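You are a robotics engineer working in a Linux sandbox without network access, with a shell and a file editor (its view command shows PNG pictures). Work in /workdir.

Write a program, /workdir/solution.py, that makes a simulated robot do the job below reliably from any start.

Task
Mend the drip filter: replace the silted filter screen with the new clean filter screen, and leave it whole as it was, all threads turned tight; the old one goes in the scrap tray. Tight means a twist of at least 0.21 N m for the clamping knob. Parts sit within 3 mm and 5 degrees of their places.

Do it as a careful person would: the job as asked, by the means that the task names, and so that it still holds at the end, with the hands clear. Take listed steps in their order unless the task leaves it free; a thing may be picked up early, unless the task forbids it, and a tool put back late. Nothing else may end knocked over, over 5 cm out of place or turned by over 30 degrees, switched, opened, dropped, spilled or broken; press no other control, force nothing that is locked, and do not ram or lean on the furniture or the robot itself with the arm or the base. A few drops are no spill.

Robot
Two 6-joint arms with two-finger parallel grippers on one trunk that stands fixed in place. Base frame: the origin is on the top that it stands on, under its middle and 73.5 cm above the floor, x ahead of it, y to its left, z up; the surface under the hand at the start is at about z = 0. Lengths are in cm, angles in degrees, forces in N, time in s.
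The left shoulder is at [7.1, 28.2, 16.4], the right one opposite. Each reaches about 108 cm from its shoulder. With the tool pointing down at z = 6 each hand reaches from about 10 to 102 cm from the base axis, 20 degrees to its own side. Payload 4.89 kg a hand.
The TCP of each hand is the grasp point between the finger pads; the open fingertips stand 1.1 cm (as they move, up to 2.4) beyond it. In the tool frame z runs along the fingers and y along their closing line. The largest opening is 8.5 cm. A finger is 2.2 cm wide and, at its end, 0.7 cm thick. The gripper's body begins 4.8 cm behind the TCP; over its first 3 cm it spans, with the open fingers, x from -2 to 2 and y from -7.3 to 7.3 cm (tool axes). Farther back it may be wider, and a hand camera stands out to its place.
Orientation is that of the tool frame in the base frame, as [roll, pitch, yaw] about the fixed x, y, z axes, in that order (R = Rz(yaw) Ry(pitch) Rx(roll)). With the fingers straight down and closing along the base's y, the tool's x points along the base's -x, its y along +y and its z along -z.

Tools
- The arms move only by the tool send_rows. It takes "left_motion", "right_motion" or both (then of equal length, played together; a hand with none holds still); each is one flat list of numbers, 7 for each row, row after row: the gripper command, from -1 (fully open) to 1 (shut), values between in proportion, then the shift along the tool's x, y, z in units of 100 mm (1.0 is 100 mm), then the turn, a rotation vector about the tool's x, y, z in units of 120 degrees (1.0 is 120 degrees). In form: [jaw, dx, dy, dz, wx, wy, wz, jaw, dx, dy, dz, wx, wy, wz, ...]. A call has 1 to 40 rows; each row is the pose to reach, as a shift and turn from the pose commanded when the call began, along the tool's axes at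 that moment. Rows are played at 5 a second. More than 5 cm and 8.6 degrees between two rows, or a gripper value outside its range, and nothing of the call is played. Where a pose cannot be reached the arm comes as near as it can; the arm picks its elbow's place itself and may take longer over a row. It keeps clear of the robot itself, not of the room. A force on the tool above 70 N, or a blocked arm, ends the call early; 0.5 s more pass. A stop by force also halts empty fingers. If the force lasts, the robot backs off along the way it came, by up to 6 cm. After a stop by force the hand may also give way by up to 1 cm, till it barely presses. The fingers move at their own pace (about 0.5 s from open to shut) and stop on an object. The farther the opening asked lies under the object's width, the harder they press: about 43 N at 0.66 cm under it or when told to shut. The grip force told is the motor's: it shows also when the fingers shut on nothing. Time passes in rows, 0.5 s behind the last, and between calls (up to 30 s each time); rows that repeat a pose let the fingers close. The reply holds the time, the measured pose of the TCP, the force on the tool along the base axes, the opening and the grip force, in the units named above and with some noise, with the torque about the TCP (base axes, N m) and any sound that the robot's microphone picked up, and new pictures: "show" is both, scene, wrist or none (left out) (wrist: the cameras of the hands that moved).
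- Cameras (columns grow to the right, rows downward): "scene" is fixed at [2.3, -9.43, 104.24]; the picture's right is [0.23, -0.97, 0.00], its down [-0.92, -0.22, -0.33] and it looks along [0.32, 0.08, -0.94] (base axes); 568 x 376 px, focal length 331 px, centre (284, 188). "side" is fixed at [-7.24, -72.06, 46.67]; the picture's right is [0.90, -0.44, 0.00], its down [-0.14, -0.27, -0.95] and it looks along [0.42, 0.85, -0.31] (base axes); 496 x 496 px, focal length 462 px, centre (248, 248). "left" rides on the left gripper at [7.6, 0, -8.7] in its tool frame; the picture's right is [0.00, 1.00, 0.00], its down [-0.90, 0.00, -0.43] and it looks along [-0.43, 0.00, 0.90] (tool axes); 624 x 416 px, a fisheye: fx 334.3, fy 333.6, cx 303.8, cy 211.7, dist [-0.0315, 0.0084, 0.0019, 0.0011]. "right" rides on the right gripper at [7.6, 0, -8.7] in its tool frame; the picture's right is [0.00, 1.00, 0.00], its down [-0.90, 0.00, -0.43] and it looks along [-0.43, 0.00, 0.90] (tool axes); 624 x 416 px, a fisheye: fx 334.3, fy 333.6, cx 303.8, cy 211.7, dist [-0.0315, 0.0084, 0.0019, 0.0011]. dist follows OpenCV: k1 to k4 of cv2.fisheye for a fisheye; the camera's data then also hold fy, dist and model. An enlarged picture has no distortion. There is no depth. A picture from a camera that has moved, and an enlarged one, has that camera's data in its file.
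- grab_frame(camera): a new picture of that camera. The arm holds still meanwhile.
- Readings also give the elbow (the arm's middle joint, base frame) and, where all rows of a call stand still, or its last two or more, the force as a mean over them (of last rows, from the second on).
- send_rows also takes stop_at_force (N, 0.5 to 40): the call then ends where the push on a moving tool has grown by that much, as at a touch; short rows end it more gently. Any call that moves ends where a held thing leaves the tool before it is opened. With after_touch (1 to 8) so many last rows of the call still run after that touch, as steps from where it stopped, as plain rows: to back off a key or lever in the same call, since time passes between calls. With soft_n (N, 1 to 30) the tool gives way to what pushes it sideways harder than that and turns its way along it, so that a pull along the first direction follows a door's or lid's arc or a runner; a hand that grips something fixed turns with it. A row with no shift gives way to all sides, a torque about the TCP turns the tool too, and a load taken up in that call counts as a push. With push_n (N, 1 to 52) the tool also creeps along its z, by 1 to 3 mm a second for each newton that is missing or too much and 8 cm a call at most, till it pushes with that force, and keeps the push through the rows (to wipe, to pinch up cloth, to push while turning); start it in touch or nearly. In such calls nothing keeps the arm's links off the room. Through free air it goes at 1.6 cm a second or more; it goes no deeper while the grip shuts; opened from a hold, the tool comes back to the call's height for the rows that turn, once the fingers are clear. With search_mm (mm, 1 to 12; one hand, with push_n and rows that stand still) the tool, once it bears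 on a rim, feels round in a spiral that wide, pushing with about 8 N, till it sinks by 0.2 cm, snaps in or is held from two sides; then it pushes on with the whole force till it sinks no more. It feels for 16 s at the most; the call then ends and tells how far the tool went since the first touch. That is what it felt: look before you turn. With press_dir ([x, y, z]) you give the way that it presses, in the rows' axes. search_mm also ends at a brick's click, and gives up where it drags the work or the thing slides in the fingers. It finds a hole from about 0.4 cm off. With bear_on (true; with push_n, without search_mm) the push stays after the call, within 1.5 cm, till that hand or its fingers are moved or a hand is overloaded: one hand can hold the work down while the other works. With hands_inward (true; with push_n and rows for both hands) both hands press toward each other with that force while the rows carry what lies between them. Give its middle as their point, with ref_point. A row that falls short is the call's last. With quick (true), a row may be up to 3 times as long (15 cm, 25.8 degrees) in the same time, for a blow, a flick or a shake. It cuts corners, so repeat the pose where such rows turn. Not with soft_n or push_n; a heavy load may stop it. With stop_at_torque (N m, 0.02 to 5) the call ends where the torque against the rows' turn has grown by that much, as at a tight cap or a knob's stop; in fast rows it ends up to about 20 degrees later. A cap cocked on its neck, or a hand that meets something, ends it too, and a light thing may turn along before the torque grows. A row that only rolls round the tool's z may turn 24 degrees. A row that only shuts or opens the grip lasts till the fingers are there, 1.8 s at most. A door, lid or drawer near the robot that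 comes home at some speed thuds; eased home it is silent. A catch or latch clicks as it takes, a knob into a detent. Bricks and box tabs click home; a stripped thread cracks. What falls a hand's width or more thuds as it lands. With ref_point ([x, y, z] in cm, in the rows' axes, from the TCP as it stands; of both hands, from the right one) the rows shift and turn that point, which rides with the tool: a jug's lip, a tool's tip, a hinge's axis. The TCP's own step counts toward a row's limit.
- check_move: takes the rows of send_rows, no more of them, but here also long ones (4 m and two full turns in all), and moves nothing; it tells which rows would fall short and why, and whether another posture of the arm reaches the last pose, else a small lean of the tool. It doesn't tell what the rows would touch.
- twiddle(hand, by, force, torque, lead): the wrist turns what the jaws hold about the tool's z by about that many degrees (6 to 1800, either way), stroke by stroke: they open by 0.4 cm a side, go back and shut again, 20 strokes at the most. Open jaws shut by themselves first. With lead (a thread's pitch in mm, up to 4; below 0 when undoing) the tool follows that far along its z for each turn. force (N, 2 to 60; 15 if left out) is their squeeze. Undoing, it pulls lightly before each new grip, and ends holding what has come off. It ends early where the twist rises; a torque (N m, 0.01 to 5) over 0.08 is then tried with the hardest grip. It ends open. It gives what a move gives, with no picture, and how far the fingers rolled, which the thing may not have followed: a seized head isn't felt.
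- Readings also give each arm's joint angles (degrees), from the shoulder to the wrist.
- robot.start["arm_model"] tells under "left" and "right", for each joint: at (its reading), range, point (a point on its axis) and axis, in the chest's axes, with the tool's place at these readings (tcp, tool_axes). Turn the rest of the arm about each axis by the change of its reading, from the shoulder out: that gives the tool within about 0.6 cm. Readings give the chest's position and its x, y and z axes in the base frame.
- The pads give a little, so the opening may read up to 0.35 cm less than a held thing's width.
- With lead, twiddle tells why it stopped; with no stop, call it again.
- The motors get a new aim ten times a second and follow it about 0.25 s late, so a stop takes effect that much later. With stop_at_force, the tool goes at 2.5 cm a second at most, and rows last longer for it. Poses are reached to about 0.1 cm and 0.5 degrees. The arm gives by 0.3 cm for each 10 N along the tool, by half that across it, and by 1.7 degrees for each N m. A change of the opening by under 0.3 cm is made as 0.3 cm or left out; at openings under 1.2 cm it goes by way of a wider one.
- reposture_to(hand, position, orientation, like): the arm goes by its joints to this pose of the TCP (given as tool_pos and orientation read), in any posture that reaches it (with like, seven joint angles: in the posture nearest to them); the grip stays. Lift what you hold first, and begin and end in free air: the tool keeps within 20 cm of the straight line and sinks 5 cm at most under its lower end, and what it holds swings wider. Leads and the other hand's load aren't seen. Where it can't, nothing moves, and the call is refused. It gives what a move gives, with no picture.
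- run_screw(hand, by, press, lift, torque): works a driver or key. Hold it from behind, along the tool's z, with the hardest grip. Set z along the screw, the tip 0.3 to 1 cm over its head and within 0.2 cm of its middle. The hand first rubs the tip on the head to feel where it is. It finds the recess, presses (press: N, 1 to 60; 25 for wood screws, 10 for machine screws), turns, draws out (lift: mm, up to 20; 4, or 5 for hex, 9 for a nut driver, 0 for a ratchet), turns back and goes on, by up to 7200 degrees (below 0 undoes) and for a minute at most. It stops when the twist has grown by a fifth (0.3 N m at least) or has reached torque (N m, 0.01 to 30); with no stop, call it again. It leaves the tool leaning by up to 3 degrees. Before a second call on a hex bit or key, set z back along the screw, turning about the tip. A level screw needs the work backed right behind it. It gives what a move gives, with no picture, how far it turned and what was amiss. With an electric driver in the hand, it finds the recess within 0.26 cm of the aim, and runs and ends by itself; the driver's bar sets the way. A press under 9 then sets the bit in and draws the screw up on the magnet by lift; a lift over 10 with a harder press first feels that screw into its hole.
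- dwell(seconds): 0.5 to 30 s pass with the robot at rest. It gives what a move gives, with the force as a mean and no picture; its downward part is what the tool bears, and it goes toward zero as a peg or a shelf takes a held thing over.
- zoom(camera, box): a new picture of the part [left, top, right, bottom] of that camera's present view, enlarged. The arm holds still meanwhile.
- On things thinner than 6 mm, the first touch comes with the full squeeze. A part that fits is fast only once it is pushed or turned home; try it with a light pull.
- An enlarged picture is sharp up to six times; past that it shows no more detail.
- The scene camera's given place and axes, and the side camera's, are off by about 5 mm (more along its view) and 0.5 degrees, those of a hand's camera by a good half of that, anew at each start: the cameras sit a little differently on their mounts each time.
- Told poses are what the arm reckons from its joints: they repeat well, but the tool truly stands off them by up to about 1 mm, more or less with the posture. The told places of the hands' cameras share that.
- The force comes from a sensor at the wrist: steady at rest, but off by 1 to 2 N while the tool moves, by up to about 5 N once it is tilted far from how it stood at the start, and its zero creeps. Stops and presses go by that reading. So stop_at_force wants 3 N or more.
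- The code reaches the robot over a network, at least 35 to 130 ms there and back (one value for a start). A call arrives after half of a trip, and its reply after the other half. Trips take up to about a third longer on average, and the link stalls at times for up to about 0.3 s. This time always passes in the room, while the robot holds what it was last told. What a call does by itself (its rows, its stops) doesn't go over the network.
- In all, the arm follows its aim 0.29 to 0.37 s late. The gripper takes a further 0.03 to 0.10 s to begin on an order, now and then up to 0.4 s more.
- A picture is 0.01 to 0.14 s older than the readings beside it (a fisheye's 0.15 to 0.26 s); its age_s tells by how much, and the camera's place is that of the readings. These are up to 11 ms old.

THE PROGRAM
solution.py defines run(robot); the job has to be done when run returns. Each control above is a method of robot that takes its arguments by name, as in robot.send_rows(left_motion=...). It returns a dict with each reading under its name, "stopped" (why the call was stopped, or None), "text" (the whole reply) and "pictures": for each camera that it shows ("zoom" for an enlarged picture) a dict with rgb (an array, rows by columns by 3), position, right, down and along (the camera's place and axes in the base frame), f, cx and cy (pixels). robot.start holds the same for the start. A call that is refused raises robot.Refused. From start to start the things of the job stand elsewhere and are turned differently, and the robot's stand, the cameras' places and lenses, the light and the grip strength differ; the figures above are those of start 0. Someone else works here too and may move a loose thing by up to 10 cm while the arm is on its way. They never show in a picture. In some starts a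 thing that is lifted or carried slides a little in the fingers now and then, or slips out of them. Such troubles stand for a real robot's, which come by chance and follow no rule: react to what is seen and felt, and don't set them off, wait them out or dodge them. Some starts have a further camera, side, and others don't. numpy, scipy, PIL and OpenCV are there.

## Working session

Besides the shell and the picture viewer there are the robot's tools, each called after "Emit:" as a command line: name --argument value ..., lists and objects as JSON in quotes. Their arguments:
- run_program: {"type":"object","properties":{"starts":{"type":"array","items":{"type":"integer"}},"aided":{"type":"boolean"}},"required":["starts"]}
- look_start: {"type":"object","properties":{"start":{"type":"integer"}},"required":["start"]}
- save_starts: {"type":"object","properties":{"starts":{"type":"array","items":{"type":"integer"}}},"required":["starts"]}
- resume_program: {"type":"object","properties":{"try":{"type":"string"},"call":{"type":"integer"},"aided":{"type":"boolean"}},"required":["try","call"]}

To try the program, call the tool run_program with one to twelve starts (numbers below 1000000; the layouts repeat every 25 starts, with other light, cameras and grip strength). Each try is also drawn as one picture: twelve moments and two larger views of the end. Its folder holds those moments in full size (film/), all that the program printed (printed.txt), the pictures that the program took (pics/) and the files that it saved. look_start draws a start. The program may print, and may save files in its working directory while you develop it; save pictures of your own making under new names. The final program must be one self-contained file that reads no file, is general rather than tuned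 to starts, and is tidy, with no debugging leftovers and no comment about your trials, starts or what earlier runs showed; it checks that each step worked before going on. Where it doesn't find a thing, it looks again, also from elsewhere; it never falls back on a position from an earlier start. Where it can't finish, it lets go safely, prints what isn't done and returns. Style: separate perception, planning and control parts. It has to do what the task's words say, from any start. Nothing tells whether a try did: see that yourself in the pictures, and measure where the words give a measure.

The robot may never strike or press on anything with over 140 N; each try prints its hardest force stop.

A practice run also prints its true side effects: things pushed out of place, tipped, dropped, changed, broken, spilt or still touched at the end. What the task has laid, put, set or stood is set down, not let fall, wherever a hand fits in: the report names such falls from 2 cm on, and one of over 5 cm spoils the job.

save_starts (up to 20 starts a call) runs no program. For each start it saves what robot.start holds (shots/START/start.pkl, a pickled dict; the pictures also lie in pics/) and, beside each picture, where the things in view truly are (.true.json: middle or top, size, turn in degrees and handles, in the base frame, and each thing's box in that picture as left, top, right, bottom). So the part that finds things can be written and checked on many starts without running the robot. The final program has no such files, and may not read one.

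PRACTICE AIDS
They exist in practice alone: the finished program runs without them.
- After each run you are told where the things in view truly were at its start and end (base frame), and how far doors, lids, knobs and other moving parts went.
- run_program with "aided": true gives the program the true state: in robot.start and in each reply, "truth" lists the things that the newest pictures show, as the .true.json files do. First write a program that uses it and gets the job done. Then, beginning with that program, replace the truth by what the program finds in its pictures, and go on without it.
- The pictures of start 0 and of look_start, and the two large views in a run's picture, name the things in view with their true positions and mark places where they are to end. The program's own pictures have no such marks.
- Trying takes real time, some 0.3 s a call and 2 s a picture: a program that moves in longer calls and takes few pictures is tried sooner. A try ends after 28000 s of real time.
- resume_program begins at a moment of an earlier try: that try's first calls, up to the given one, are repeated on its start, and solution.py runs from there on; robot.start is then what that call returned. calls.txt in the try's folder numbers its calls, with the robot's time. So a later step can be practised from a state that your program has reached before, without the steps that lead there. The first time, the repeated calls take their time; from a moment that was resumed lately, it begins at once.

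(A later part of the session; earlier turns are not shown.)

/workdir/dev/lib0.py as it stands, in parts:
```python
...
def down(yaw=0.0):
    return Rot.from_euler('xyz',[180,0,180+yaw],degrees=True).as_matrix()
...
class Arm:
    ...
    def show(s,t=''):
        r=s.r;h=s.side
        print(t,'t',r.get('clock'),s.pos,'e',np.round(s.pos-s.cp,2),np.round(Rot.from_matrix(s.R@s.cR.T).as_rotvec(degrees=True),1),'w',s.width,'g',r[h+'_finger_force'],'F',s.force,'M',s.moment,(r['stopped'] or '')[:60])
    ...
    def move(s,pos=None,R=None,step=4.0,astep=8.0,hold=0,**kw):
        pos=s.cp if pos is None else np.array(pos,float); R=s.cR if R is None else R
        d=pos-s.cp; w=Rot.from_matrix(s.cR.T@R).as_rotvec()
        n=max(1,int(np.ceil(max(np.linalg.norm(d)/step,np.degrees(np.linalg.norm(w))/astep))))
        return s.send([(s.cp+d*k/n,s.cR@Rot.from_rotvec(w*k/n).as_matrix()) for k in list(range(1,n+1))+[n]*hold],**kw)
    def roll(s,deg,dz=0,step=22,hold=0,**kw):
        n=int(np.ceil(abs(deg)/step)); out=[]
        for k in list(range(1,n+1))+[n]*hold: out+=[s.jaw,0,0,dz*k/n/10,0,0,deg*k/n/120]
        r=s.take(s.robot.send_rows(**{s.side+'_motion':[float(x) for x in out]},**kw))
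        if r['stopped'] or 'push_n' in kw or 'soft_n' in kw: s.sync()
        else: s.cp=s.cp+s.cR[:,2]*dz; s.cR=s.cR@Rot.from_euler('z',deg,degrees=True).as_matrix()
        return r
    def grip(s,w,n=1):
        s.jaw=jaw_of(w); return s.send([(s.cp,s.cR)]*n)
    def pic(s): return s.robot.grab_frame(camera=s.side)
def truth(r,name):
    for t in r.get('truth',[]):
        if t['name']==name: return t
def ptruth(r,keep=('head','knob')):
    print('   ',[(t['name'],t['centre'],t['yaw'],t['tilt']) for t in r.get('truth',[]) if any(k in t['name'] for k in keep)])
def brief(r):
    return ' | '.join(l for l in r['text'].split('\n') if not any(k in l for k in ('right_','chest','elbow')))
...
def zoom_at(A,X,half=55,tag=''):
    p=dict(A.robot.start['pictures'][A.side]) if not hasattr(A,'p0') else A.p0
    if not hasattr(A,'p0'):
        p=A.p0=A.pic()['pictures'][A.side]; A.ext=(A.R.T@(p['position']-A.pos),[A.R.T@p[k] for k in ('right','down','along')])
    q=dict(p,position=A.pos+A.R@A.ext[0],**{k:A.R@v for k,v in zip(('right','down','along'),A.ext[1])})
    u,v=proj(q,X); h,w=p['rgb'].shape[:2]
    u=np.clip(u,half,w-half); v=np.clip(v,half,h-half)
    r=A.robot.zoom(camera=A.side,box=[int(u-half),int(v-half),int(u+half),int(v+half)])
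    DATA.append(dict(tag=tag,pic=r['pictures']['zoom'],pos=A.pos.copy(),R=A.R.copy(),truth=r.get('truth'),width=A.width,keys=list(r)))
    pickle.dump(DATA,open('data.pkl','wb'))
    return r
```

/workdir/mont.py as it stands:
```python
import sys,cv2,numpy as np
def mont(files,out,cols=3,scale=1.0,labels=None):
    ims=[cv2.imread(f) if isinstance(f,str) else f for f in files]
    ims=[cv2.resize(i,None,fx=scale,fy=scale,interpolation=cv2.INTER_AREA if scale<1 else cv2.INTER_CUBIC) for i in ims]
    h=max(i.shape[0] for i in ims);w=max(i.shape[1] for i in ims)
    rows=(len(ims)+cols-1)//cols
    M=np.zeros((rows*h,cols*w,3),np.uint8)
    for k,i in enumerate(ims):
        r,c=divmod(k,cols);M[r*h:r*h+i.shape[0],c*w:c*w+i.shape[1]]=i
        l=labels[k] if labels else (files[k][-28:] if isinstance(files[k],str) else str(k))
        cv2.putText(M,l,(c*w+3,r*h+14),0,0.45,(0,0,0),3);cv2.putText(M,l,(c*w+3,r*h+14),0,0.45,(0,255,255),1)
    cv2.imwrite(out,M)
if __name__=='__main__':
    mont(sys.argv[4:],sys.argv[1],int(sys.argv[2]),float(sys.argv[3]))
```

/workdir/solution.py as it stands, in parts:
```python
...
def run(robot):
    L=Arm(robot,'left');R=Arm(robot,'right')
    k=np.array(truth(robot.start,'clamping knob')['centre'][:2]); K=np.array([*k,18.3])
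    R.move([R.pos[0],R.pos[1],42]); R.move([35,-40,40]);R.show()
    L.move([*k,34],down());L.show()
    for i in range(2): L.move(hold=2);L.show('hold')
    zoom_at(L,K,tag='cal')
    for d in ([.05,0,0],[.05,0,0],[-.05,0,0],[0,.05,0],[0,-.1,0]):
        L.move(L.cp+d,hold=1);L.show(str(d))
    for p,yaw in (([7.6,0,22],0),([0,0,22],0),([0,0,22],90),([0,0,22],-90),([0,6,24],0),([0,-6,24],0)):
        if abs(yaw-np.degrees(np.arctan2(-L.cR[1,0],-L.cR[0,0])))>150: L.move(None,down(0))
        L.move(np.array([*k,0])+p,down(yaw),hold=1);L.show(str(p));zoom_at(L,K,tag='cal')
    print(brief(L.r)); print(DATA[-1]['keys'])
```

```bash
cd /workdir; ls -la --time-style=full-iso runs/00[789]*/data.pkl;  cat runs/007*/printed.txt | cut -c1-600; cat runs/009*/printed.txt | head -15| cut -c1-100
```

```text
-rw-r--r-- 1 agent agent 8189354 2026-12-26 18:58:54.646308522 +0000 runs/007_start15/data.pkl
-rw-r--r-- 1 agent agent 8188750 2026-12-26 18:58:54.650328399 +0000 runs/007_start17/data.pkl
-rw-r--r-- 1 agent agent 8189504 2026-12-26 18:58:54.142308501 +0000 runs/007_start2/data.pkl
 t 4.0 [ 35.02 -39.96  40.  ] e [0.02 0.04 0.  ] [ 0.1 -0.1  0. ] w 8.51 g 0.1 F [ 0.   0.  -0.2] M [ 0.03  0.01 -0.02] 
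 t 6.7 [30.88 22.19 33.99] e [-0.02 -0.01 -0.01] [ 0.1 -0.   0. ] w 8.51 g 0.1 F [-0.4  0.5  0.2] M [-0.07 -0.05  0.  ] 
hold t 8.0 [30.9  22.22 33.99] e [ 0.    0.02 -0.01] [-0.1  0.  -0.1] w 8.51 g 0.0 F [-0.2  0.3  0.1] M [-0.03 -0.02  0.  ] 
hold t 9.3 [30.9  22.22 33.99] e [ 0.    0.02 -0.01] [-0.1  0.  -0.1] w 8.51 g 0.0 F [-0.7  0.4  0.1] M [-0.06 -0.09  0.  ] 
[0.05, 0, 0] t 10.6 [30.99 22.22 33.98] e [ 0.04  0.02 -0.02] [-0.1  0.  -0.1] w 8.51 g 0.1 F [-0.3  0.   0.4] M [ 0.   -0.06  0.  ] 
[0.05, 0, 0] t 11.7 [30.99 22.23 33.98] e [-0.01  0.03 -0.02] [-0.1  0.  -0.1] w 8.51 g 0.1 F [-0.2  0.2  0.4] M [-0.02 -0.03 -0.01] 
[-0.05, 0, 0] t 12.8 [30.99 22.22 33.98] e [ 0.04  0.02 -0.02] [-0.1  0.  -0.1] w 8.51 g 0.1 F [-0.2  0.3  0.5] M [-0.04 -0.02  0.  ] 
[0, 0.05, 0] t 13.9 [30.99 22.23 33.98] e [ 0.04 -0.02 -0.02] [-0.1  0.  -0.1] w 8.51 g 0.0 F [-0.2 -0.1  0.4] M [ 0.02 -0.03 -0.01] 
[0, -0.1, 0] t 15.0 [31.01 22.14 33.99] e [ 0.06 -0.01 -0.01] [-0.   0.  -0.1] w 8.51 g 0.0 F [-0.4  0.   0.6] M [ 0.01 -0.05 -0.01] 
[7.6, 0, 22] t 16.7 [38.52 22.24 21.97] e [ 0.02  0.04 -0.03] [-0.1  0.1 -0.1] w 8.51 g 0.0 F [-0.8  0.2  0.3] M [-0.04 -0.12  0.01] 
[0, 0, 22] t 18.1 [30.86 22.2  21.97] e [-0.04  0.   -0.03] [-0.1  0.  -0.1] w 8.51 g 0.2 F [ 0.1 -0.4 -0.1] M [0.07 0.01 0.  ] 
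[0, 0, 22] t 21.5 [30.89 22.2  22.01] e [-0.01  0.    0.01] [-0.   0.2  0.2] w 8.51 g 0.0 F [-0.2  0.  -0.2] M [ 0.01 -0.05  0.01] 
[0, 0, 22] t 28.3 [30.88 22.17 21.99] e [-0.02 -0.03 -0.01] [-0.1  0.2  0.1] w 8.51 g 0.1 F [-0.2  0.4  0.2] M [-0.04 -0.04  0.  ] 
[0, 6, 24] t 31.7 [30.89 28.22 23.95] e [-0.01  0.02 -0.05] [-0.2  0.  -0. ] w 8.51 g 0.0 F [-0.4  0.  -0.1] M [-0.01 -0.06  0.  ] 
[0, -6, 24] t 33.3 [30.93 16.14 24.01] e [ 0.03 -0.06  0.01] [-0.1  0.  -0.1] w 8.51 g 0.0 F [ 0.1  0.4 -0.2] M [-0.05  0.01  0.01] 
clock: 33.3 | left_tool_pos: [30.93, 16.14, 24.01] | left_orientation: [-179.9, 0.0, 179.9] | left_contact_force: [0.1, 0.4, -0.2] | left_moment: [-0.05, 0.01, 0.01] | left_gripper_width: 8.51 | left_finger_force: 0.0 | left_joint angles: [24.1, -20.8, 0.0, 122.5, 101.6, 89.9, 23.9] | left joints allow a turn about the tool's z of: [200.0, -150.0]
['stopped', 'text', '4.72 times; it has an f, cx and cy of its own', 'truth', 'pictures']
 t 4.2 [ 34.87 -40.01  39.92] e [-0.13 -0.01 -0.08] [0.2 0.  0. ] w 8.51 g 0.0 F [ 0.3 -0.2  0.4] M [ 0.03  0.04 -0.02] 
 t 6.9 [24.73 21.81 33.97] e [-0.07  0.01 -0.03] [ 0.1 -0.  -0. ] w 8.51 g 0.0 F [-0.4  0.1 -0.5] M [ 0.   -0.07  0.  ] 
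hold t 8.2 [24.8  21.75 33.95] e [ 0.   -0.05 -0.05] [-0.   0.  -0.1] w 8.51 g 0.0 F [-0.1  0.4 -0.2] M [-0.04  0.   -0.01] 
hold t 9.6 [24.8  21.75 33.95] e [ 0.   -0.05 -0.05] [-0.   0.  -0.1] w 8.51 g 0.1 F [ 0.1  0.1 -0.3] M [-0.01  0.02 -0.01] 
[0.05, 0, 0] t 10.9 [24.8  21.75 33.95] e [-0.05 -0.05 -0.05] [-0.   0.  -0.1] w 8.51 g 0.1 F [-0.2  0.3 -0.1] M [-0.04 -0.03 -0.01] 
[0.05, 0, 0] t 12.0 [24.96 21.76 33.96] e [ 0.06 -0.04 -0.04] [-0.   0.  -0.1] w 8.51 g 0.0 F [ 0.  -0.1 -0.8] M [ 0.03  0.   -0.01] 
[-0.05, 0, 0] t 13.2 [24.89 21.82 33.96] e [ 0.04  0.02 -0.04] [-0.   0.  -0.1] w 8.51 g 0.1 F [ 0.7 -0.1 -0.7] M [0.02 0.1  0.  ] 
[0, 0.05, 0] t 14.3 [24.89 21.81 33.96] e [ 0.04 -0.04 -0.04] [-0.   0.  -0.1] w 8.51 g 0.0 F [ 0.4 -0.1 -1.1] M [0.02 0.06 0.  ] 
[0, -0.1, 0] t 15.5 [24.89 21.68 33.95] e [ 0.04 -0.07 -0.05] [-0.   0.  -0.1] w 8.51 g 0.0 F [-0.6 -0.3 -0.4] M [ 0.06 -0.08  0.  ] 
[7.6, 0, 22] t 17.2 [32.41 21.82 21.99] e [ 0.01  0.02 -0.01] [ 0.   0.1 -0.1] w 8.51 g 0.1 F [ 0.2 -0.5 -0.1] M [0.09 0.01 0.01] 
[0, 0, 22] t 18.6 [24.83 21.82 21.96] e [ 0.03  0.02 -0.04] [-0.  -0.1 -0.1] w 8.51 g 0.0 F [ 0.6 -1.1 -0.4] M [ 0.18  0.1  -0.01] 
[0, 0, 22] t 22.1 [24.85 21.82 21.92] e [ 0.05  0.02 -0.08] [-0.   0.1  0.2] w 8.51 g 0.0 F [ 0.2 -0.5 -0.2] M [ 0.09  0.02 -0.01] 
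[0, 0, 22] t 28.6 [24.83 21.79 22.01] e [ 0.03 -0.01  0.01] [-0.   0.1  0.1] w 8.51 g 0.0 F [ 1.5 -0.6 -0.3] M [0.1  0.22 0.  ] 
[0, 6, 24] t 32.0 [24.84 27.75 23.99] e [ 0.04 -0.05 -0.01] [-0.1 -0.2 -0. ] w 8.51 g 0.0 F [ 0.9 -1.3 -0.9] M [0.2  0.11 0.01] 
[0, -6, 24] t 33.7 [24.8  15.79 23.92] e [ 0.   -0.01 -0.08] [-0.  -0.2 -0.1] w 8.51 g 0.1 F [ 0.2 -0.9 -0.3] M [ 0.15  0.04 -0.01] 
clock: 33.7 | left_tool_pos: [24.8, 15.79, 23.92] | left_orientation: [-180.0, 0.2, 179.9] | left_contact_force: [0.2, -0.9, -0.3] | left_moment: [0.15, 0.04, -0.01] | left_gripper_width: 8.51 | left_finger_force: 0.1 | left_joint angles: [29.9, -27.2, 0.0, 126.2, 99.1, 90.1, 29.8] | left joints allow a turn about the tool's z of: [200.0, -140.0]
['stopped', 'text', '4.75 times; it has an f, cx and cy of its own', 'truth', 'pictures']
 t 3.2 [ 34.94 -39.95  39.97] e [-0.06  0.05 -0.03] [ 0.2 -0.2  0. ] w 8.53 g 0.0 F [ 0.5  0.  -0.2] M [0.01 0.08 0.  ] 
 t 5.3 [28.26 11.88 33.96] e [-0.04 -0.02 -0.04] [ 0.2 -0.1  0.1] w 8.53 g 0.0 F [ 0.4  0.3 -0.3] M [-0.03  0.08 -0.01] 
hold t 6.6 [28.26 11.95 34.  ] e [-0.04  0.05  0.  ] [0.  0.  0.1] w 8.53 g 0.1 F [ 0.2  0.3 -0.1] M [-0.03  0.05  0.  ] 
hold t 7.9 [28.26 11.95 34.  ] e [-0.04  0.05  0.  ] [0.  0.  0.1] w 8.53 g 0.1 F [ 0.3  0.3 -0.3] M [-0.02  0.06  0.  ] 
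[0.05, 0, 0] t 9.3 [28.38 11.92 33.98] e [ 0.03  0.02 -0.02] [0.  0.  0.1] w 8.53 g 0.0 F [ 0.2  0.3 -0.3] M [-0.04  0.05  0.01] 
[0.05, 0, 0] t 10.4 [28.38 11.92 33.98] e [-0.02  0.02 -0.02] [0.  0.  0.1] w 8.53 g 0.1 F [0.2 0.5 0. ] M [-0.06  0.03  0.  ] 
[-0.05, 0, 0] t 11.5 [28.38 11.92 33.98] e [ 0.03  0.02 -0.02] [0.  0.  0.1] w 8.53 g 0.0 F [ 0.2  0.7 -0.2] M [-0.1   0.04  0.  ] 
[0, 0.05, 0] t 12.6 [28.38 11.92 33.98] e [ 0.03 -0.03 -0.02] [0.  0.  0.1] w 8.53 g 0.1 F [ 0.   0.5 -0.4] M [-0.06  0.    0.  ] 
[0, -0.1, 0] t 13.7 [28.33 11.81 33.97] e [-0.02 -0.04 -0.03] [0.  0.  0.1] w 8.53 g 0.0 F [ 0.2  0.  -0.2] M [0.   0.05 0.  ] 
[7.6, 0, 22] t 15.4 [35.88 11.92 22.04] e [-0.02  0.02  0.04] [-0.   0.1  0.1] w 8.53 g 0.0 F [-0.2 -0.1  0.2] M [ 0.02 -0.02  0.01] 
[0, 0, 22] t 16.8 [28.32 11.93 22.02] e [0.02 0.03 0.02] [ 0.  -0.1  0.1] w 8.53 g 0.1 F [ 0.5  0.2 -0.2] M [0.   0.06 0.  ] 
[0, 0, 22] t 20.3 [28.31 11.93 21.98] e [ 0.01  0.03 -0.02] [-0.   0.1  0.2] w 8.53 g 0.0 F [0.4 0.3 0. ] M [-0.03  0.06  0.  ] 
[0, 0, 22] t 26.8 [28.28 11.9  22.  ] e [-0.02  0.    0.  ] [ 0.   0.1 -0.1] w 8.53 g 0.1 F [0.2 0.2 0. ] M [-0.02  0.04 -0.01] 
[0, 6, 24] t 30.2 [28.31 17.89 24.04] e [ 0.01 -0.01  0.04] [ 0.1 -0.  -0.1] w 8.53 g 0.1 F [ 0.5 -0.3  0.2] M [0.04 0.07 0.  ] 
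[0, -6, 24] t 31.9 [28.28  5.88 23.96] e [-0.02 -0.02 -0.04] [ 0.2 -0.  -0.2] w 8.53 g 0.1 F [-0.1 -0.1  0.3] M [0.01 0.   0.  ] 
clock: 31.9 | left_tool_pos: [28.28, 5.88, 23.96] | left_orientation: [179.8, 0.0, 179.8] | left_contact_force: [-0.1, -0.1, 0.3] | left_moment: [0.01, 0.0, 0.0] | left_gripper_width: 8.53 | left_finger_force: 0.1 | left_joint angles: [40.0, -10.3, 0.0, 115.1, 104.7, 90.1, 39.8] | left joints allow a turn about the tool's z of: [210.0, -130.0]
['stopped', 'text', '4.74 times; it has an f, cx and cy of its own', 'truth', 'pictures']cat: 'runs/009*/printed.txt': No such file or directory
```

```bash
cd /workdir; python3 - <<'E'
import pickle,cv2,numpy as np
from mont import mont
ims=[]
for s,idx in ((2,(0,1,5)),(15,(1,2,3)),(17,(1,4,6))):
    D=pickle.load(open(f'runs/007_start{s}/data.pkl','rb'))
    for i in idx:
        p=D[i]['pic']; ims.append(p['rgb'][:,:,::-1].copy()); print(s,i,p['rgb'].shape,p['f'],p['cx'],p['cy'])
mont(ims,'v/a.png',3,0.7)
E
```

```text
2 0 (624, 624, 3) 1816.2 316.3 567.0
2 1 (624, 624, 3) 1484.3 310.5 1024.4
2 5 (624, 624, 3) 1580.0 924.5 223.2
15 1 (624, 624, 3) 1448.9 316.1 1047.8
15 2 (624, 624, 3) 1825.7 304.9 103.8
15 3 (624, 624, 3) 1825.7 310.6 109.9
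17 1 (624, 624, 3) 1441.4 326.3 1050.2
17 4 (624, 624, 3) 1828.1 328.1 120.7
17 6 (624, 624, 3) 1588.9 -299.8 250.1
```

View /workdir/v/a.png

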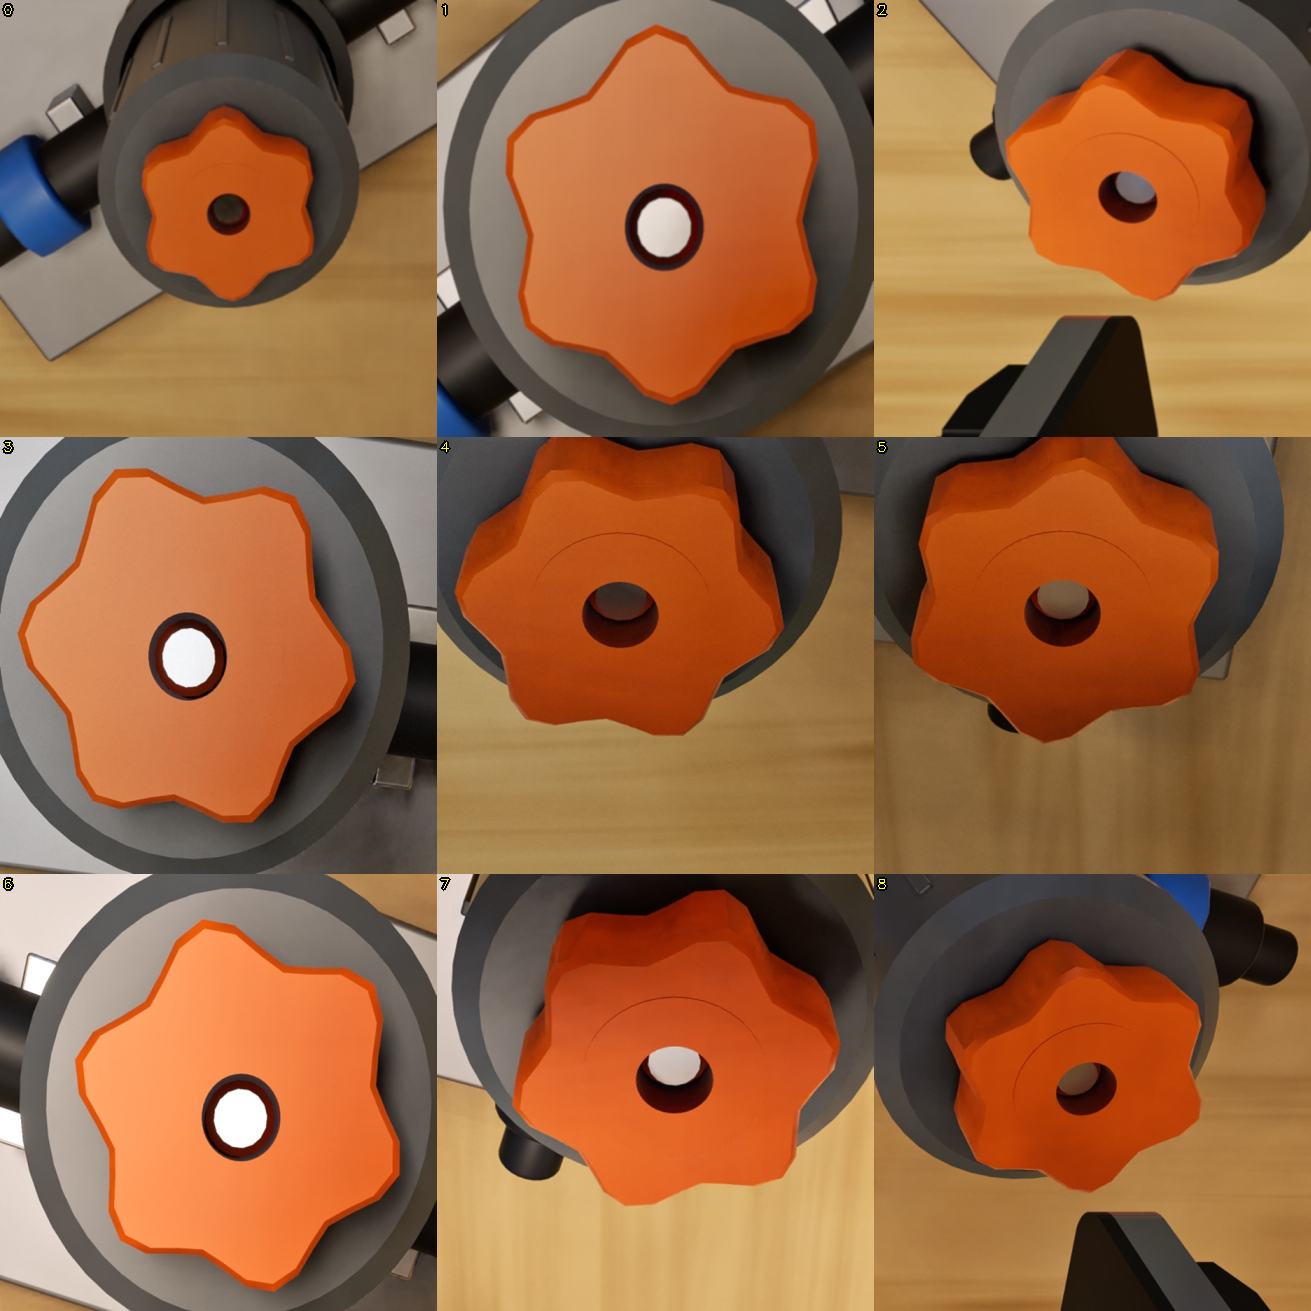

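```bash
cd /workdir; cat >> dev/lib0.py <<'E'
_log=open('log.txt','w')
def print(*a):
    _log.write(' '.join(str(x) for x in a)+'\n'); _log.flush()
E
sed -i "s/^DATA=\[\]/DATA=[]/; s/pickle.dump(DATA,open('data.pkl','wb'))/pickle.dump(DATA[-1],open('d%03d_%s.pkl'%(len(DATA),tag),'wb'))/" dev/lib0.py
cat > dev/e1.py <<'E'
def yaw_of(R): return np.degrees(np.arctan2(-R[1,0],-R[0,0]))
def run(robot):
    L=Arm(robot,'left');R=Arm(robot,'right')
    t=truth(robot.start,'clamping knob'); k=np.array(t['centre'][:2]); K=np.array([*k,18.3]); ky=t['yaw']
    S=np.array(truth(robot.start,'clean filter screen')['centre'][:2]); TR=truth(robot.start,'filter scrap')
    R.move([R.pos[0],R.pos[1],42]); R.move([30,-48,42])
    def P(xy,z): return np.array([xy[0],xy[1],z])
    def tr(name,r):
        t=truth(r,name); print('   truth',name,t and (t['centre'],t['yaw'],t['tilt'])); return t
    def inhand(tag,name,dz,half):
        L.show('inhand '+tag); return tr(name,zoom_at(L,L.pos-[0,0,dz],half,'hand_'+tag))
    def rodview(tag,z):
        L.move(P(k+[7.6,0],z),hold=1); tr('filter head',zoom_at(L,P(k,17.0),50,'rod_'+tag))
    L.move(P(k,30),down(),hold=1);zoom_at(L,K,tag='cal')
    for p,yaw in (([0,6,24],0),([0,-6,24],0),([0,0,23],80),([0,0,23],-80)):
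        L.roll(yaw_of(L.cR)-yaw) if abs(yaw_of(L.cR)-yaw)>1 else None
        L.move(np.array([*k,0])+p,down(yaw),hold=1);zoom_at(L,K,tag='cal')
    L.grip(4.6)
    y0=ky+90
    j=L.r['left_joint angles'][6]; base=yaw_of(L.cR)-j
    y0=y0+60*np.ceil((base-165-y0)/60)
    L.roll(-80-y0); L.move(P(k,19.3),step=2,hold=1); L.show('at knob'); print(L.r['left_joint angles'])
    L.grip(0,2); L.show('lobes'); L.grip(4.6); L.roll(-15); L.grip(0,2); L.show('15'); L.grip(4.6); L.roll(-15); L.grip(0,2); L.show('30'); L.grip(4.6); L.roll(30)
    tr('clamping knob',L.pic())
    for i in range(10):
        L.grip(0,2); L.show('grip')
        L.roll(-300,dz=-0.104); L.show('turned')
        if i>=5:
            z=L.cp.copy(); r=L.move(z+[0,0,0.5],step=0.1,stop_at_force=4); L.show('pull')
            if not r['stopped']: break
            L.move(z)
        L.grip(4.6); L.roll(300)
    tr('clamping knob',L.pic())
    L.move(P(k,24)); L.roll(yaw_of(L.cR)); L.move(None,down(),hold=1)
    inhand('knob','clamping knob',1,70)
    rodview('housing',22)
    spots=dict(knob=np.array([42.,34]),housing=np.array([42.,43]),cone=np.array([30.,42]))
    spots=dict(knob=np.array([43.,38]),housing=np.array([43.,k[1]-0]),cone=np.array([31.,42]))
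    spots['housing']=np.array([k[0]+17,k[1]]) if k[0]<29 else np.array([31.,42]); spots['cone']=np.array([22.,33]) if k[0]>=29 else np.array([31.,42])
    spots=dict(knob=np.array([44.,33]),housing=np.array([43.,45]),cone=np.array([31.,38]))
    def put(xy,ztcp,w,top=24):
        L.move(P(xy,L.cp[2])); L.move(P(xy,ztcp+1.0)); L.move(P(xy,ztcp-0.8),step=0.3,stop_at_force=3); L.show('put')
        L.grip(w); L.move(P(xy,top))
    put(spots['knob'],3.3,4.6)
    L.grip(7.2); L.move(P(k,24),hold=1); zoom_at(L,P(k,14),85,'on_housing')
    L.move(P(k,14.6),step=2,hold=1); L.grip(0,2); L.show('housing'); L.move(P(k,27.5),step=1.5,hold=1)
    inhand('housing','filter housing',2,140); rodview('cone',27.5)
    put(spots['housing'],9.1,7.2)
    L.grip(4.6); L.move(P(k,24),hold=1); zoom_at(L,P(k,14),70,'on_cone')
    L.move(P(k,16.9),step=2,hold=1); L.grip(0,2); L.show('cone'); L.move(P(k,22),step=1.5,hold=1)
    inhand('cone','pressure cone',1.5,70); rodview('silted',22)
    put(spots['cone'],3.4,4.6)
    L.move(P(k,24),hold=1); zoom_at(L,P(k,12),70,'on_silted')
    L.move(P(k,13.9),step=2,hold=1); L.grip(0,2); L.show('silted'); L.move(P(k,27),step=1.5,hold=1)
    inhand('silted','silted filter screen',2,115); rodview('bare',27)
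    TR=truth(L.pic(),'filter scrap') or TR
    put(TR['top'][:2],8.8,4.6,top=20); tr('silted filter screen',zoom_at(L,P(TR['top'],4),110,'tray'))
    def pick(name,xy,z,w,tag,half,zc):
        L.grip(w); L.move(P(xy,max(L.cp[2],20))); L.move(P(xy,z+6),hold=1)
        t=tr(name,zoom_at(L,P(xy,zc),half,'table_'+tag)); xy=np.array(t['centre'][:2]) if t else xy
        L.move(P(xy,z+6)); L.move(P(xy,z),step=2,hold=1); L.grip(0,2); L.show('pick '+tag)
    def insert(name,tag,ztcp,zseat,half,dz,w):
        L.move(P(L.cp,ztcp+1)); rodview('for_'+tag,ztcp+1)
        L.move(P(k,ztcp+0.6),hold=1); inhand(tag+'2',name,dz,half)
        L.move(P(k,ztcp-1.2),step=0.3,stop_at_force=4); L.show('enter')
        if L.r['stopped'] and L.pos[2]>ztcp-0.35 and tag!='knob':
            r=L.move(hold=2,push_n=6,search_mm=4); L.show('search'); print(brief(r))
        if tag!='knob':
            L.move(P(L.cp,zseat-0.5),step=0.5,stop_at_force=5); L.show('seat %.2f'%zseat)
            L.grip(w); L.move(P(k,24),hold=1); tr(name,zoom_at(L,P(k,13),85,'on2_'+tag))
    pick('clean filter screen',S,8.4,5.2,'screen',95,6)
    insert('clean filter screen','screen',25.4,13.9,115,2,4.6)
    L.move(P(k,24)); pick('pressure cone',spots['cone'],3.4,4.8,'cone',60,2)
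    insert('pressure cone','cone',20.4,16.9,70,1.5,4.6)
    pick('filter housing',spots['housing'],9.1,7.4,'housing',120,8)
    L.move(P(L.cp,27.5))
    L.move(P(k+[7.6,0],27.5),hold=1); zoom_at(L,P(k,17.0),50,'rod_for_housing')
    L.move(P(k,27),hold=1); inhand('housing2','filter housing',2,140)
    L.move(P(k,17),step=0.5,stop_at_force=4); L.show('over')
    L.move(P(k,14.1),step=0.3,stop_at_force=5); L.show('seat 14.6')
    if L.pos[2]>15.2:
        r=L.move(hold=2,push_n=6,search_mm=4); L.show('search'); print(brief(r))
    L.grip(7.2); L.move(P(k,24),hold=1); tr('filter housing',zoom_at(L,P(k,13),85,'on2_housing'))
    pick('clamping knob',spots['knob'],3.45,4.8,'knob',60,2)
    insert('clamping knob','knob',20.45,19,70,1,4.6)
    L.move(L.cp+[0,0,0.6]); L.roll(-(base+160-yaw_of(L.cR))); L.move(L.cp-[0,0,1.5],step=0.2,stop_at_force=4); L.show('on thread')
    z0=L.cp[2]; L.move(L.cp-[0,0,0.1])
    for i in range(10):
        r=L.roll(300,dz=0.104,step=20,stop_at_torque=0.12); L.show('turned'); tr('clamping knob',L.pic()) if i in(0,1,5) else None
        if r['stopped']: print(brief(r)); break
        L.grip(4.6); L.roll(-300); L.grip(0,2)
    L.grip(4.6); L.roll(-60); L.grip(0,2); L.show('regrip')
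    for i in range(14):
        L.roll(5,hold=2); L.show('tight')
        if abs(L.moment[2])>0.33: break
    r=L.pic(); ptruth(r)
    L.grip(4.6); L.move(P(k,30))
E
cat dev/lib0.py dev/e1.py > solution.py
```

```text
(no output)
```

Emit:
run_program --starts '[0,2,5,7,13,18]' --aided true

```text
start 0: the program ran to its end; ended at 401 s after 251 calls; force stops 3, the hardest at 98 N; side effects: none; picture: runs/008_start0/film.png
truly, at the start (base frame, cm): filter head middle [39.1, 14.5, 9.4], turned -86.0 degrees; clean filter screen middle [19.8, -7.5, 4.9], turned 162.0 degrees; filter housing middle [39.1, 14.5, 11.6], turned -86.0 degrees; clamping knob middle [39.1, 14.5, 17.5], turned -86.0 degrees; filter scrap top [33.1, -8.4, 1.3], turned 10.0 degrees; drip filter leaflet middle [64.4, -6.6, 13.3], turned -90.0 degrees; scrap tray middle [33.1, -8.4, 2.2], turned 10.0 degrees; filter parts board middle [35.1, 11.7, 0.5], turned -88.0 degrees
truly, at the end (base frame, cm): filter head middle [38.3, 6.6, 9.4], turned -86.0 degrees; clean filter screen middle [28.2, 24.3, 2.6], turned -72.0 degrees; pressure cone middle [38.3, 6.5, 15.2], turned -93.0 degrees; filter housing middle [38.3, 6.5, 11.6], turned -71.0 degrees; clamping knob middle [45.9, 16.0, 1.7], turned 26.0 degrees; filter scrap top [32.3, -15.0, 1.3], turned 10.0 degrees; filter parts board middle [34.4, 4.6, 0.5], turned -89.0 degrees; drip filter leaflet middle [64.4, -6.6, 13.3], turned -90.0 degrees; scrap tray middle [32.3, -15.0, 2.2], turned 10.0 degrees

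start 2: the program ran to its end; ended at 375 s after 233 calls; force stops 0; side effects: none; picture: runs/008_start2/film.png
truly, at the start (base frame, cm): filter head middle [28.3, 11.9, 9.4], turned -57.0 degrees; clean filter screen middle [28.7, -15.2, 4.9], turned -167.0 degrees; filter housing middle [28.3, 11.9, 11.6], turned -57.0 degrees; clamping knob middle [28.3, 11.9, 17.5], turned -57.0 degrees; filter scrap top [40.1, -21.2, 1.3], turned -90.0 degrees; drip filter leaflet middle [63.0, -1.9, 13.3], turned -92.0 degrees; scrap tray middle [40.1, -21.2, 2.2], turned -90.0 degrees
truly, at the end (base frame, cm): filter head middle [28.3, 11.9, 9.4], turned -57.0 degrees; clean filter screen middle [28.3, 11.9, 10.4], turned -168.0 degrees; filter housing middle [28.2, 11.9, 11.5], turned -57.0 degrees; clamping knob middle [28.3, 11.9, 17.5], turned 131.0 degrees; silted filter screen middle [39.9, -21.2, 5.3], turned -57.0 degrees; filter scrap top [40.1, -21.2, 1.3], turned -90.0 degrees; filter parts board middle [32.8, 9.7, 0.5], turned -90.0 degrees; drip filter leaflet middle [63.0, -1.9, 13.3], turned -92.0 degrees

start 5: the program ran to its end; ended at 374 s after 233 calls; force stops 0; side effects: none; picture: runs/008_start5/film.png
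truly, at the start (base frame, cm): filter head middle [34.2, 12.0, 9.4], turned -64.0 degrees; clean filter screen middle [18.9, -15.8, 4.9], turned -33.0 degrees; filter housing middle [34.2, 12.0, 11.6], turned -64.0 degrees; clamping knob middle [34.2, 12.0, 17.5], turned -64.0 degrees; filter scrap top [42.2, -22.3, 1.3], turned -89.0 degrees; drip filter leaflet middle [64.9, -7.7, 13.3], turned -90.0 degrees; scrap tray middle [42.2, -22.3, 2.2], turned -89.0 degrees
truly, at the end (base frame, cm): filter head middle [34.2, 12.0, 9.4], turned -64.0 degrees; clean filter screen middle [19.0, -15.8, 4.9], turned -33.0 degrees; filter housing middle [34.2, 12.0, 11.5], turned -65.0 degrees; clamping knob middle [34.2, 12.0, 17.5], turned -163.0 degrees; silted filter screen middle [42.1, -22.2, 5.3], turned -64.0 degrees; filter scrap top [42.2, -22.3, 1.3], turned -89.0 degrees; filter parts board middle [34.6, 8.5, 0.5], turned -89.0 degrees; drip filter leaflet middle [64.9, -7.7, 13.3], turned -90.0 degrees

start 7: the program ran to its end; ended at 365 s after 226 calls; force stops 0; side effects: none; picture: runs/008_start7/film.png
truly, at the start (base frame, cm): filter head middle [31.8, 8.4, 9.4], turned -124.0 degrees; clean filter screen middle [18.9, -13.4, 4.9], turned -45.0 degrees; filter housing middle [31.8, 8.4, 11.6], turned -124.0 degrees; clamping knob middle [31.8, 8.4, 17.5], turned -124.0 degrees; filter scrap top [35.2, -15.1, 1.3], turned -99.0 degrees; drip filter leaflet middle [62.8, -6.5, 13.3], turned -90.0 degrees; scrap tray middle [35.2, -15.1, 2.2], turned -99.0 degrees; filter parts board middle [33.2, 4.7, 0.5], turned -89.0 degrees
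truly, at the end (base frame, cm): filter head middle [31.3, 9.1, 9.4], turned -128.0 degrees; clean filter screen middle [31.3, 9.1, 10.4], turned -48.0 degrees; pressure cone middle [31.2, 9.2, 15.2], turned -135.0 degrees; filter housing middle [31.2, 9.2, 11.6], turned -129.0 degrees; clamping knob middle [31.4, 7.6, 18.3], turned -48.0 degrees; silted filter screen middle [34.9, -15.0, 5.3], turned -127.0 degrees; filter scrap top [35.2, -15.1, 1.3], turned -99.0 degrees; filter parts board middle [33.3, 4.8, 0.5], turned -89.0 degrees; scrap tray middle [35.2, -15.1, 2.2], turned -99.0 degrees; drip filter leaflet middle [62.8, -6.5, 13.3], turned -90.0 degrees

start 13: the program ran to its end; ended at 395 s after 237 calls; force stops 0; side effects: none; picture: runs/008_start13/film.png
truly, at the start (base frame, cm): filter head middle [38.4, 8.5, 9.4], turned -149.0 degrees; clean filter screen middle [21.1, -6.6, 4.9], turned 153.0 degrees; filter housing middle [38.4, 8.5, 11.6], turned -149.0 degrees; clamping knob middle [38.4, 8.5, 17.5], turned -149.0 degrees; filter scrap top [41.9, -27.4, 1.3], turned -91.0 degrees; drip filter leaflet middle [64.6, -9.3, 13.3], turned -89.0 degrees; scrap tray middle [41.9, -27.4, 2.2], turned -91.0 degrees; basil seed tin lid middle [66.0, 54.2, 1.8], turned 95.0 degrees; basil seed tin middle [66.0, 54.2, 1.0], turned 95.0 degrees
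truly, at the end (base frame, cm): filter head middle [38.4, 8.5, 9.4], turned -149.0 degrees; clean filter screen middle [38.4, 8.5, 10.4], turned 153.0 degrees; pressure cone middle [35.8, 35.6, 1.7], turned -149.0 degrees; filter housing middle [38.3, 8.6, 11.5], turned -149.0 degrees; clamping knob middle [38.4, 8.5, 17.5], turned 74.0 degrees; silted filter screen middle [42.0, -27.4, 5.3], turned -149.0 degrees; filter scrap top [41.9, -27.4, 1.3], turned -91.0 degrees; filter parts board middle [35.5, 3.7, 0.5], turned -91.0 degrees; drip filter leaflet middle [64.6, -9.3, 13.3], turned -89.0 degrees

start 18: the program ran to its end; ended at 362 s after 232 calls; force stops 0; side effects: none; picture: runs/008_start18/film.png
truly, at the start (base frame, cm): filter head middle [36.8, 5.6, 9.4], turned -99.0 degrees; clean filter screen middle [24.1, -18.3, 4.9], turned 93.0 degrees; filter housing middle [36.8, 5.6, 11.6], turned -99.0 degrees; clamping knob middle [36.8, 5.6, 17.5], turned -99.0 degrees; filter scrap top [40.8, -24.5, 1.3], turned -92.0 degrees; scrap tray middle [40.8, -24.5, 2.2], turned -92.0 degrees; drip filter leaflet middle [64.3, -6.8, 13.3], turned -90.0 degrees
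truly, at the end (base frame, cm): filter head middle [36.8, 5.6, 9.4], turned -99.0 degrees; clean filter screen middle [36.8, 5.6, 10.4], turned 90.0 degrees; pressure cone middle [36.8, 5.6, 15.2], turned -91.0 degrees; filter housing middle [36.8, 5.6, 11.5], turned -95.0 degrees; clamping knob middle [36.8, 5.6, 17.5], turned 132.0 degrees; silted filter screen middle [40.9, -24.3, 5.3], turned -98.0 degrees; filter scrap top [40.8, -24.4, 1.3], turned -92.0 degrees; filter parts board middle [34.9, 6.8, 0.5], turned -92.0 degrees; drip filter leaflet middle [64.3, -6.8, 13.3], turned -90.0 degrees; scrap tray middle [40.8, -24.4, 2.2], turned -92.0 degrees
```

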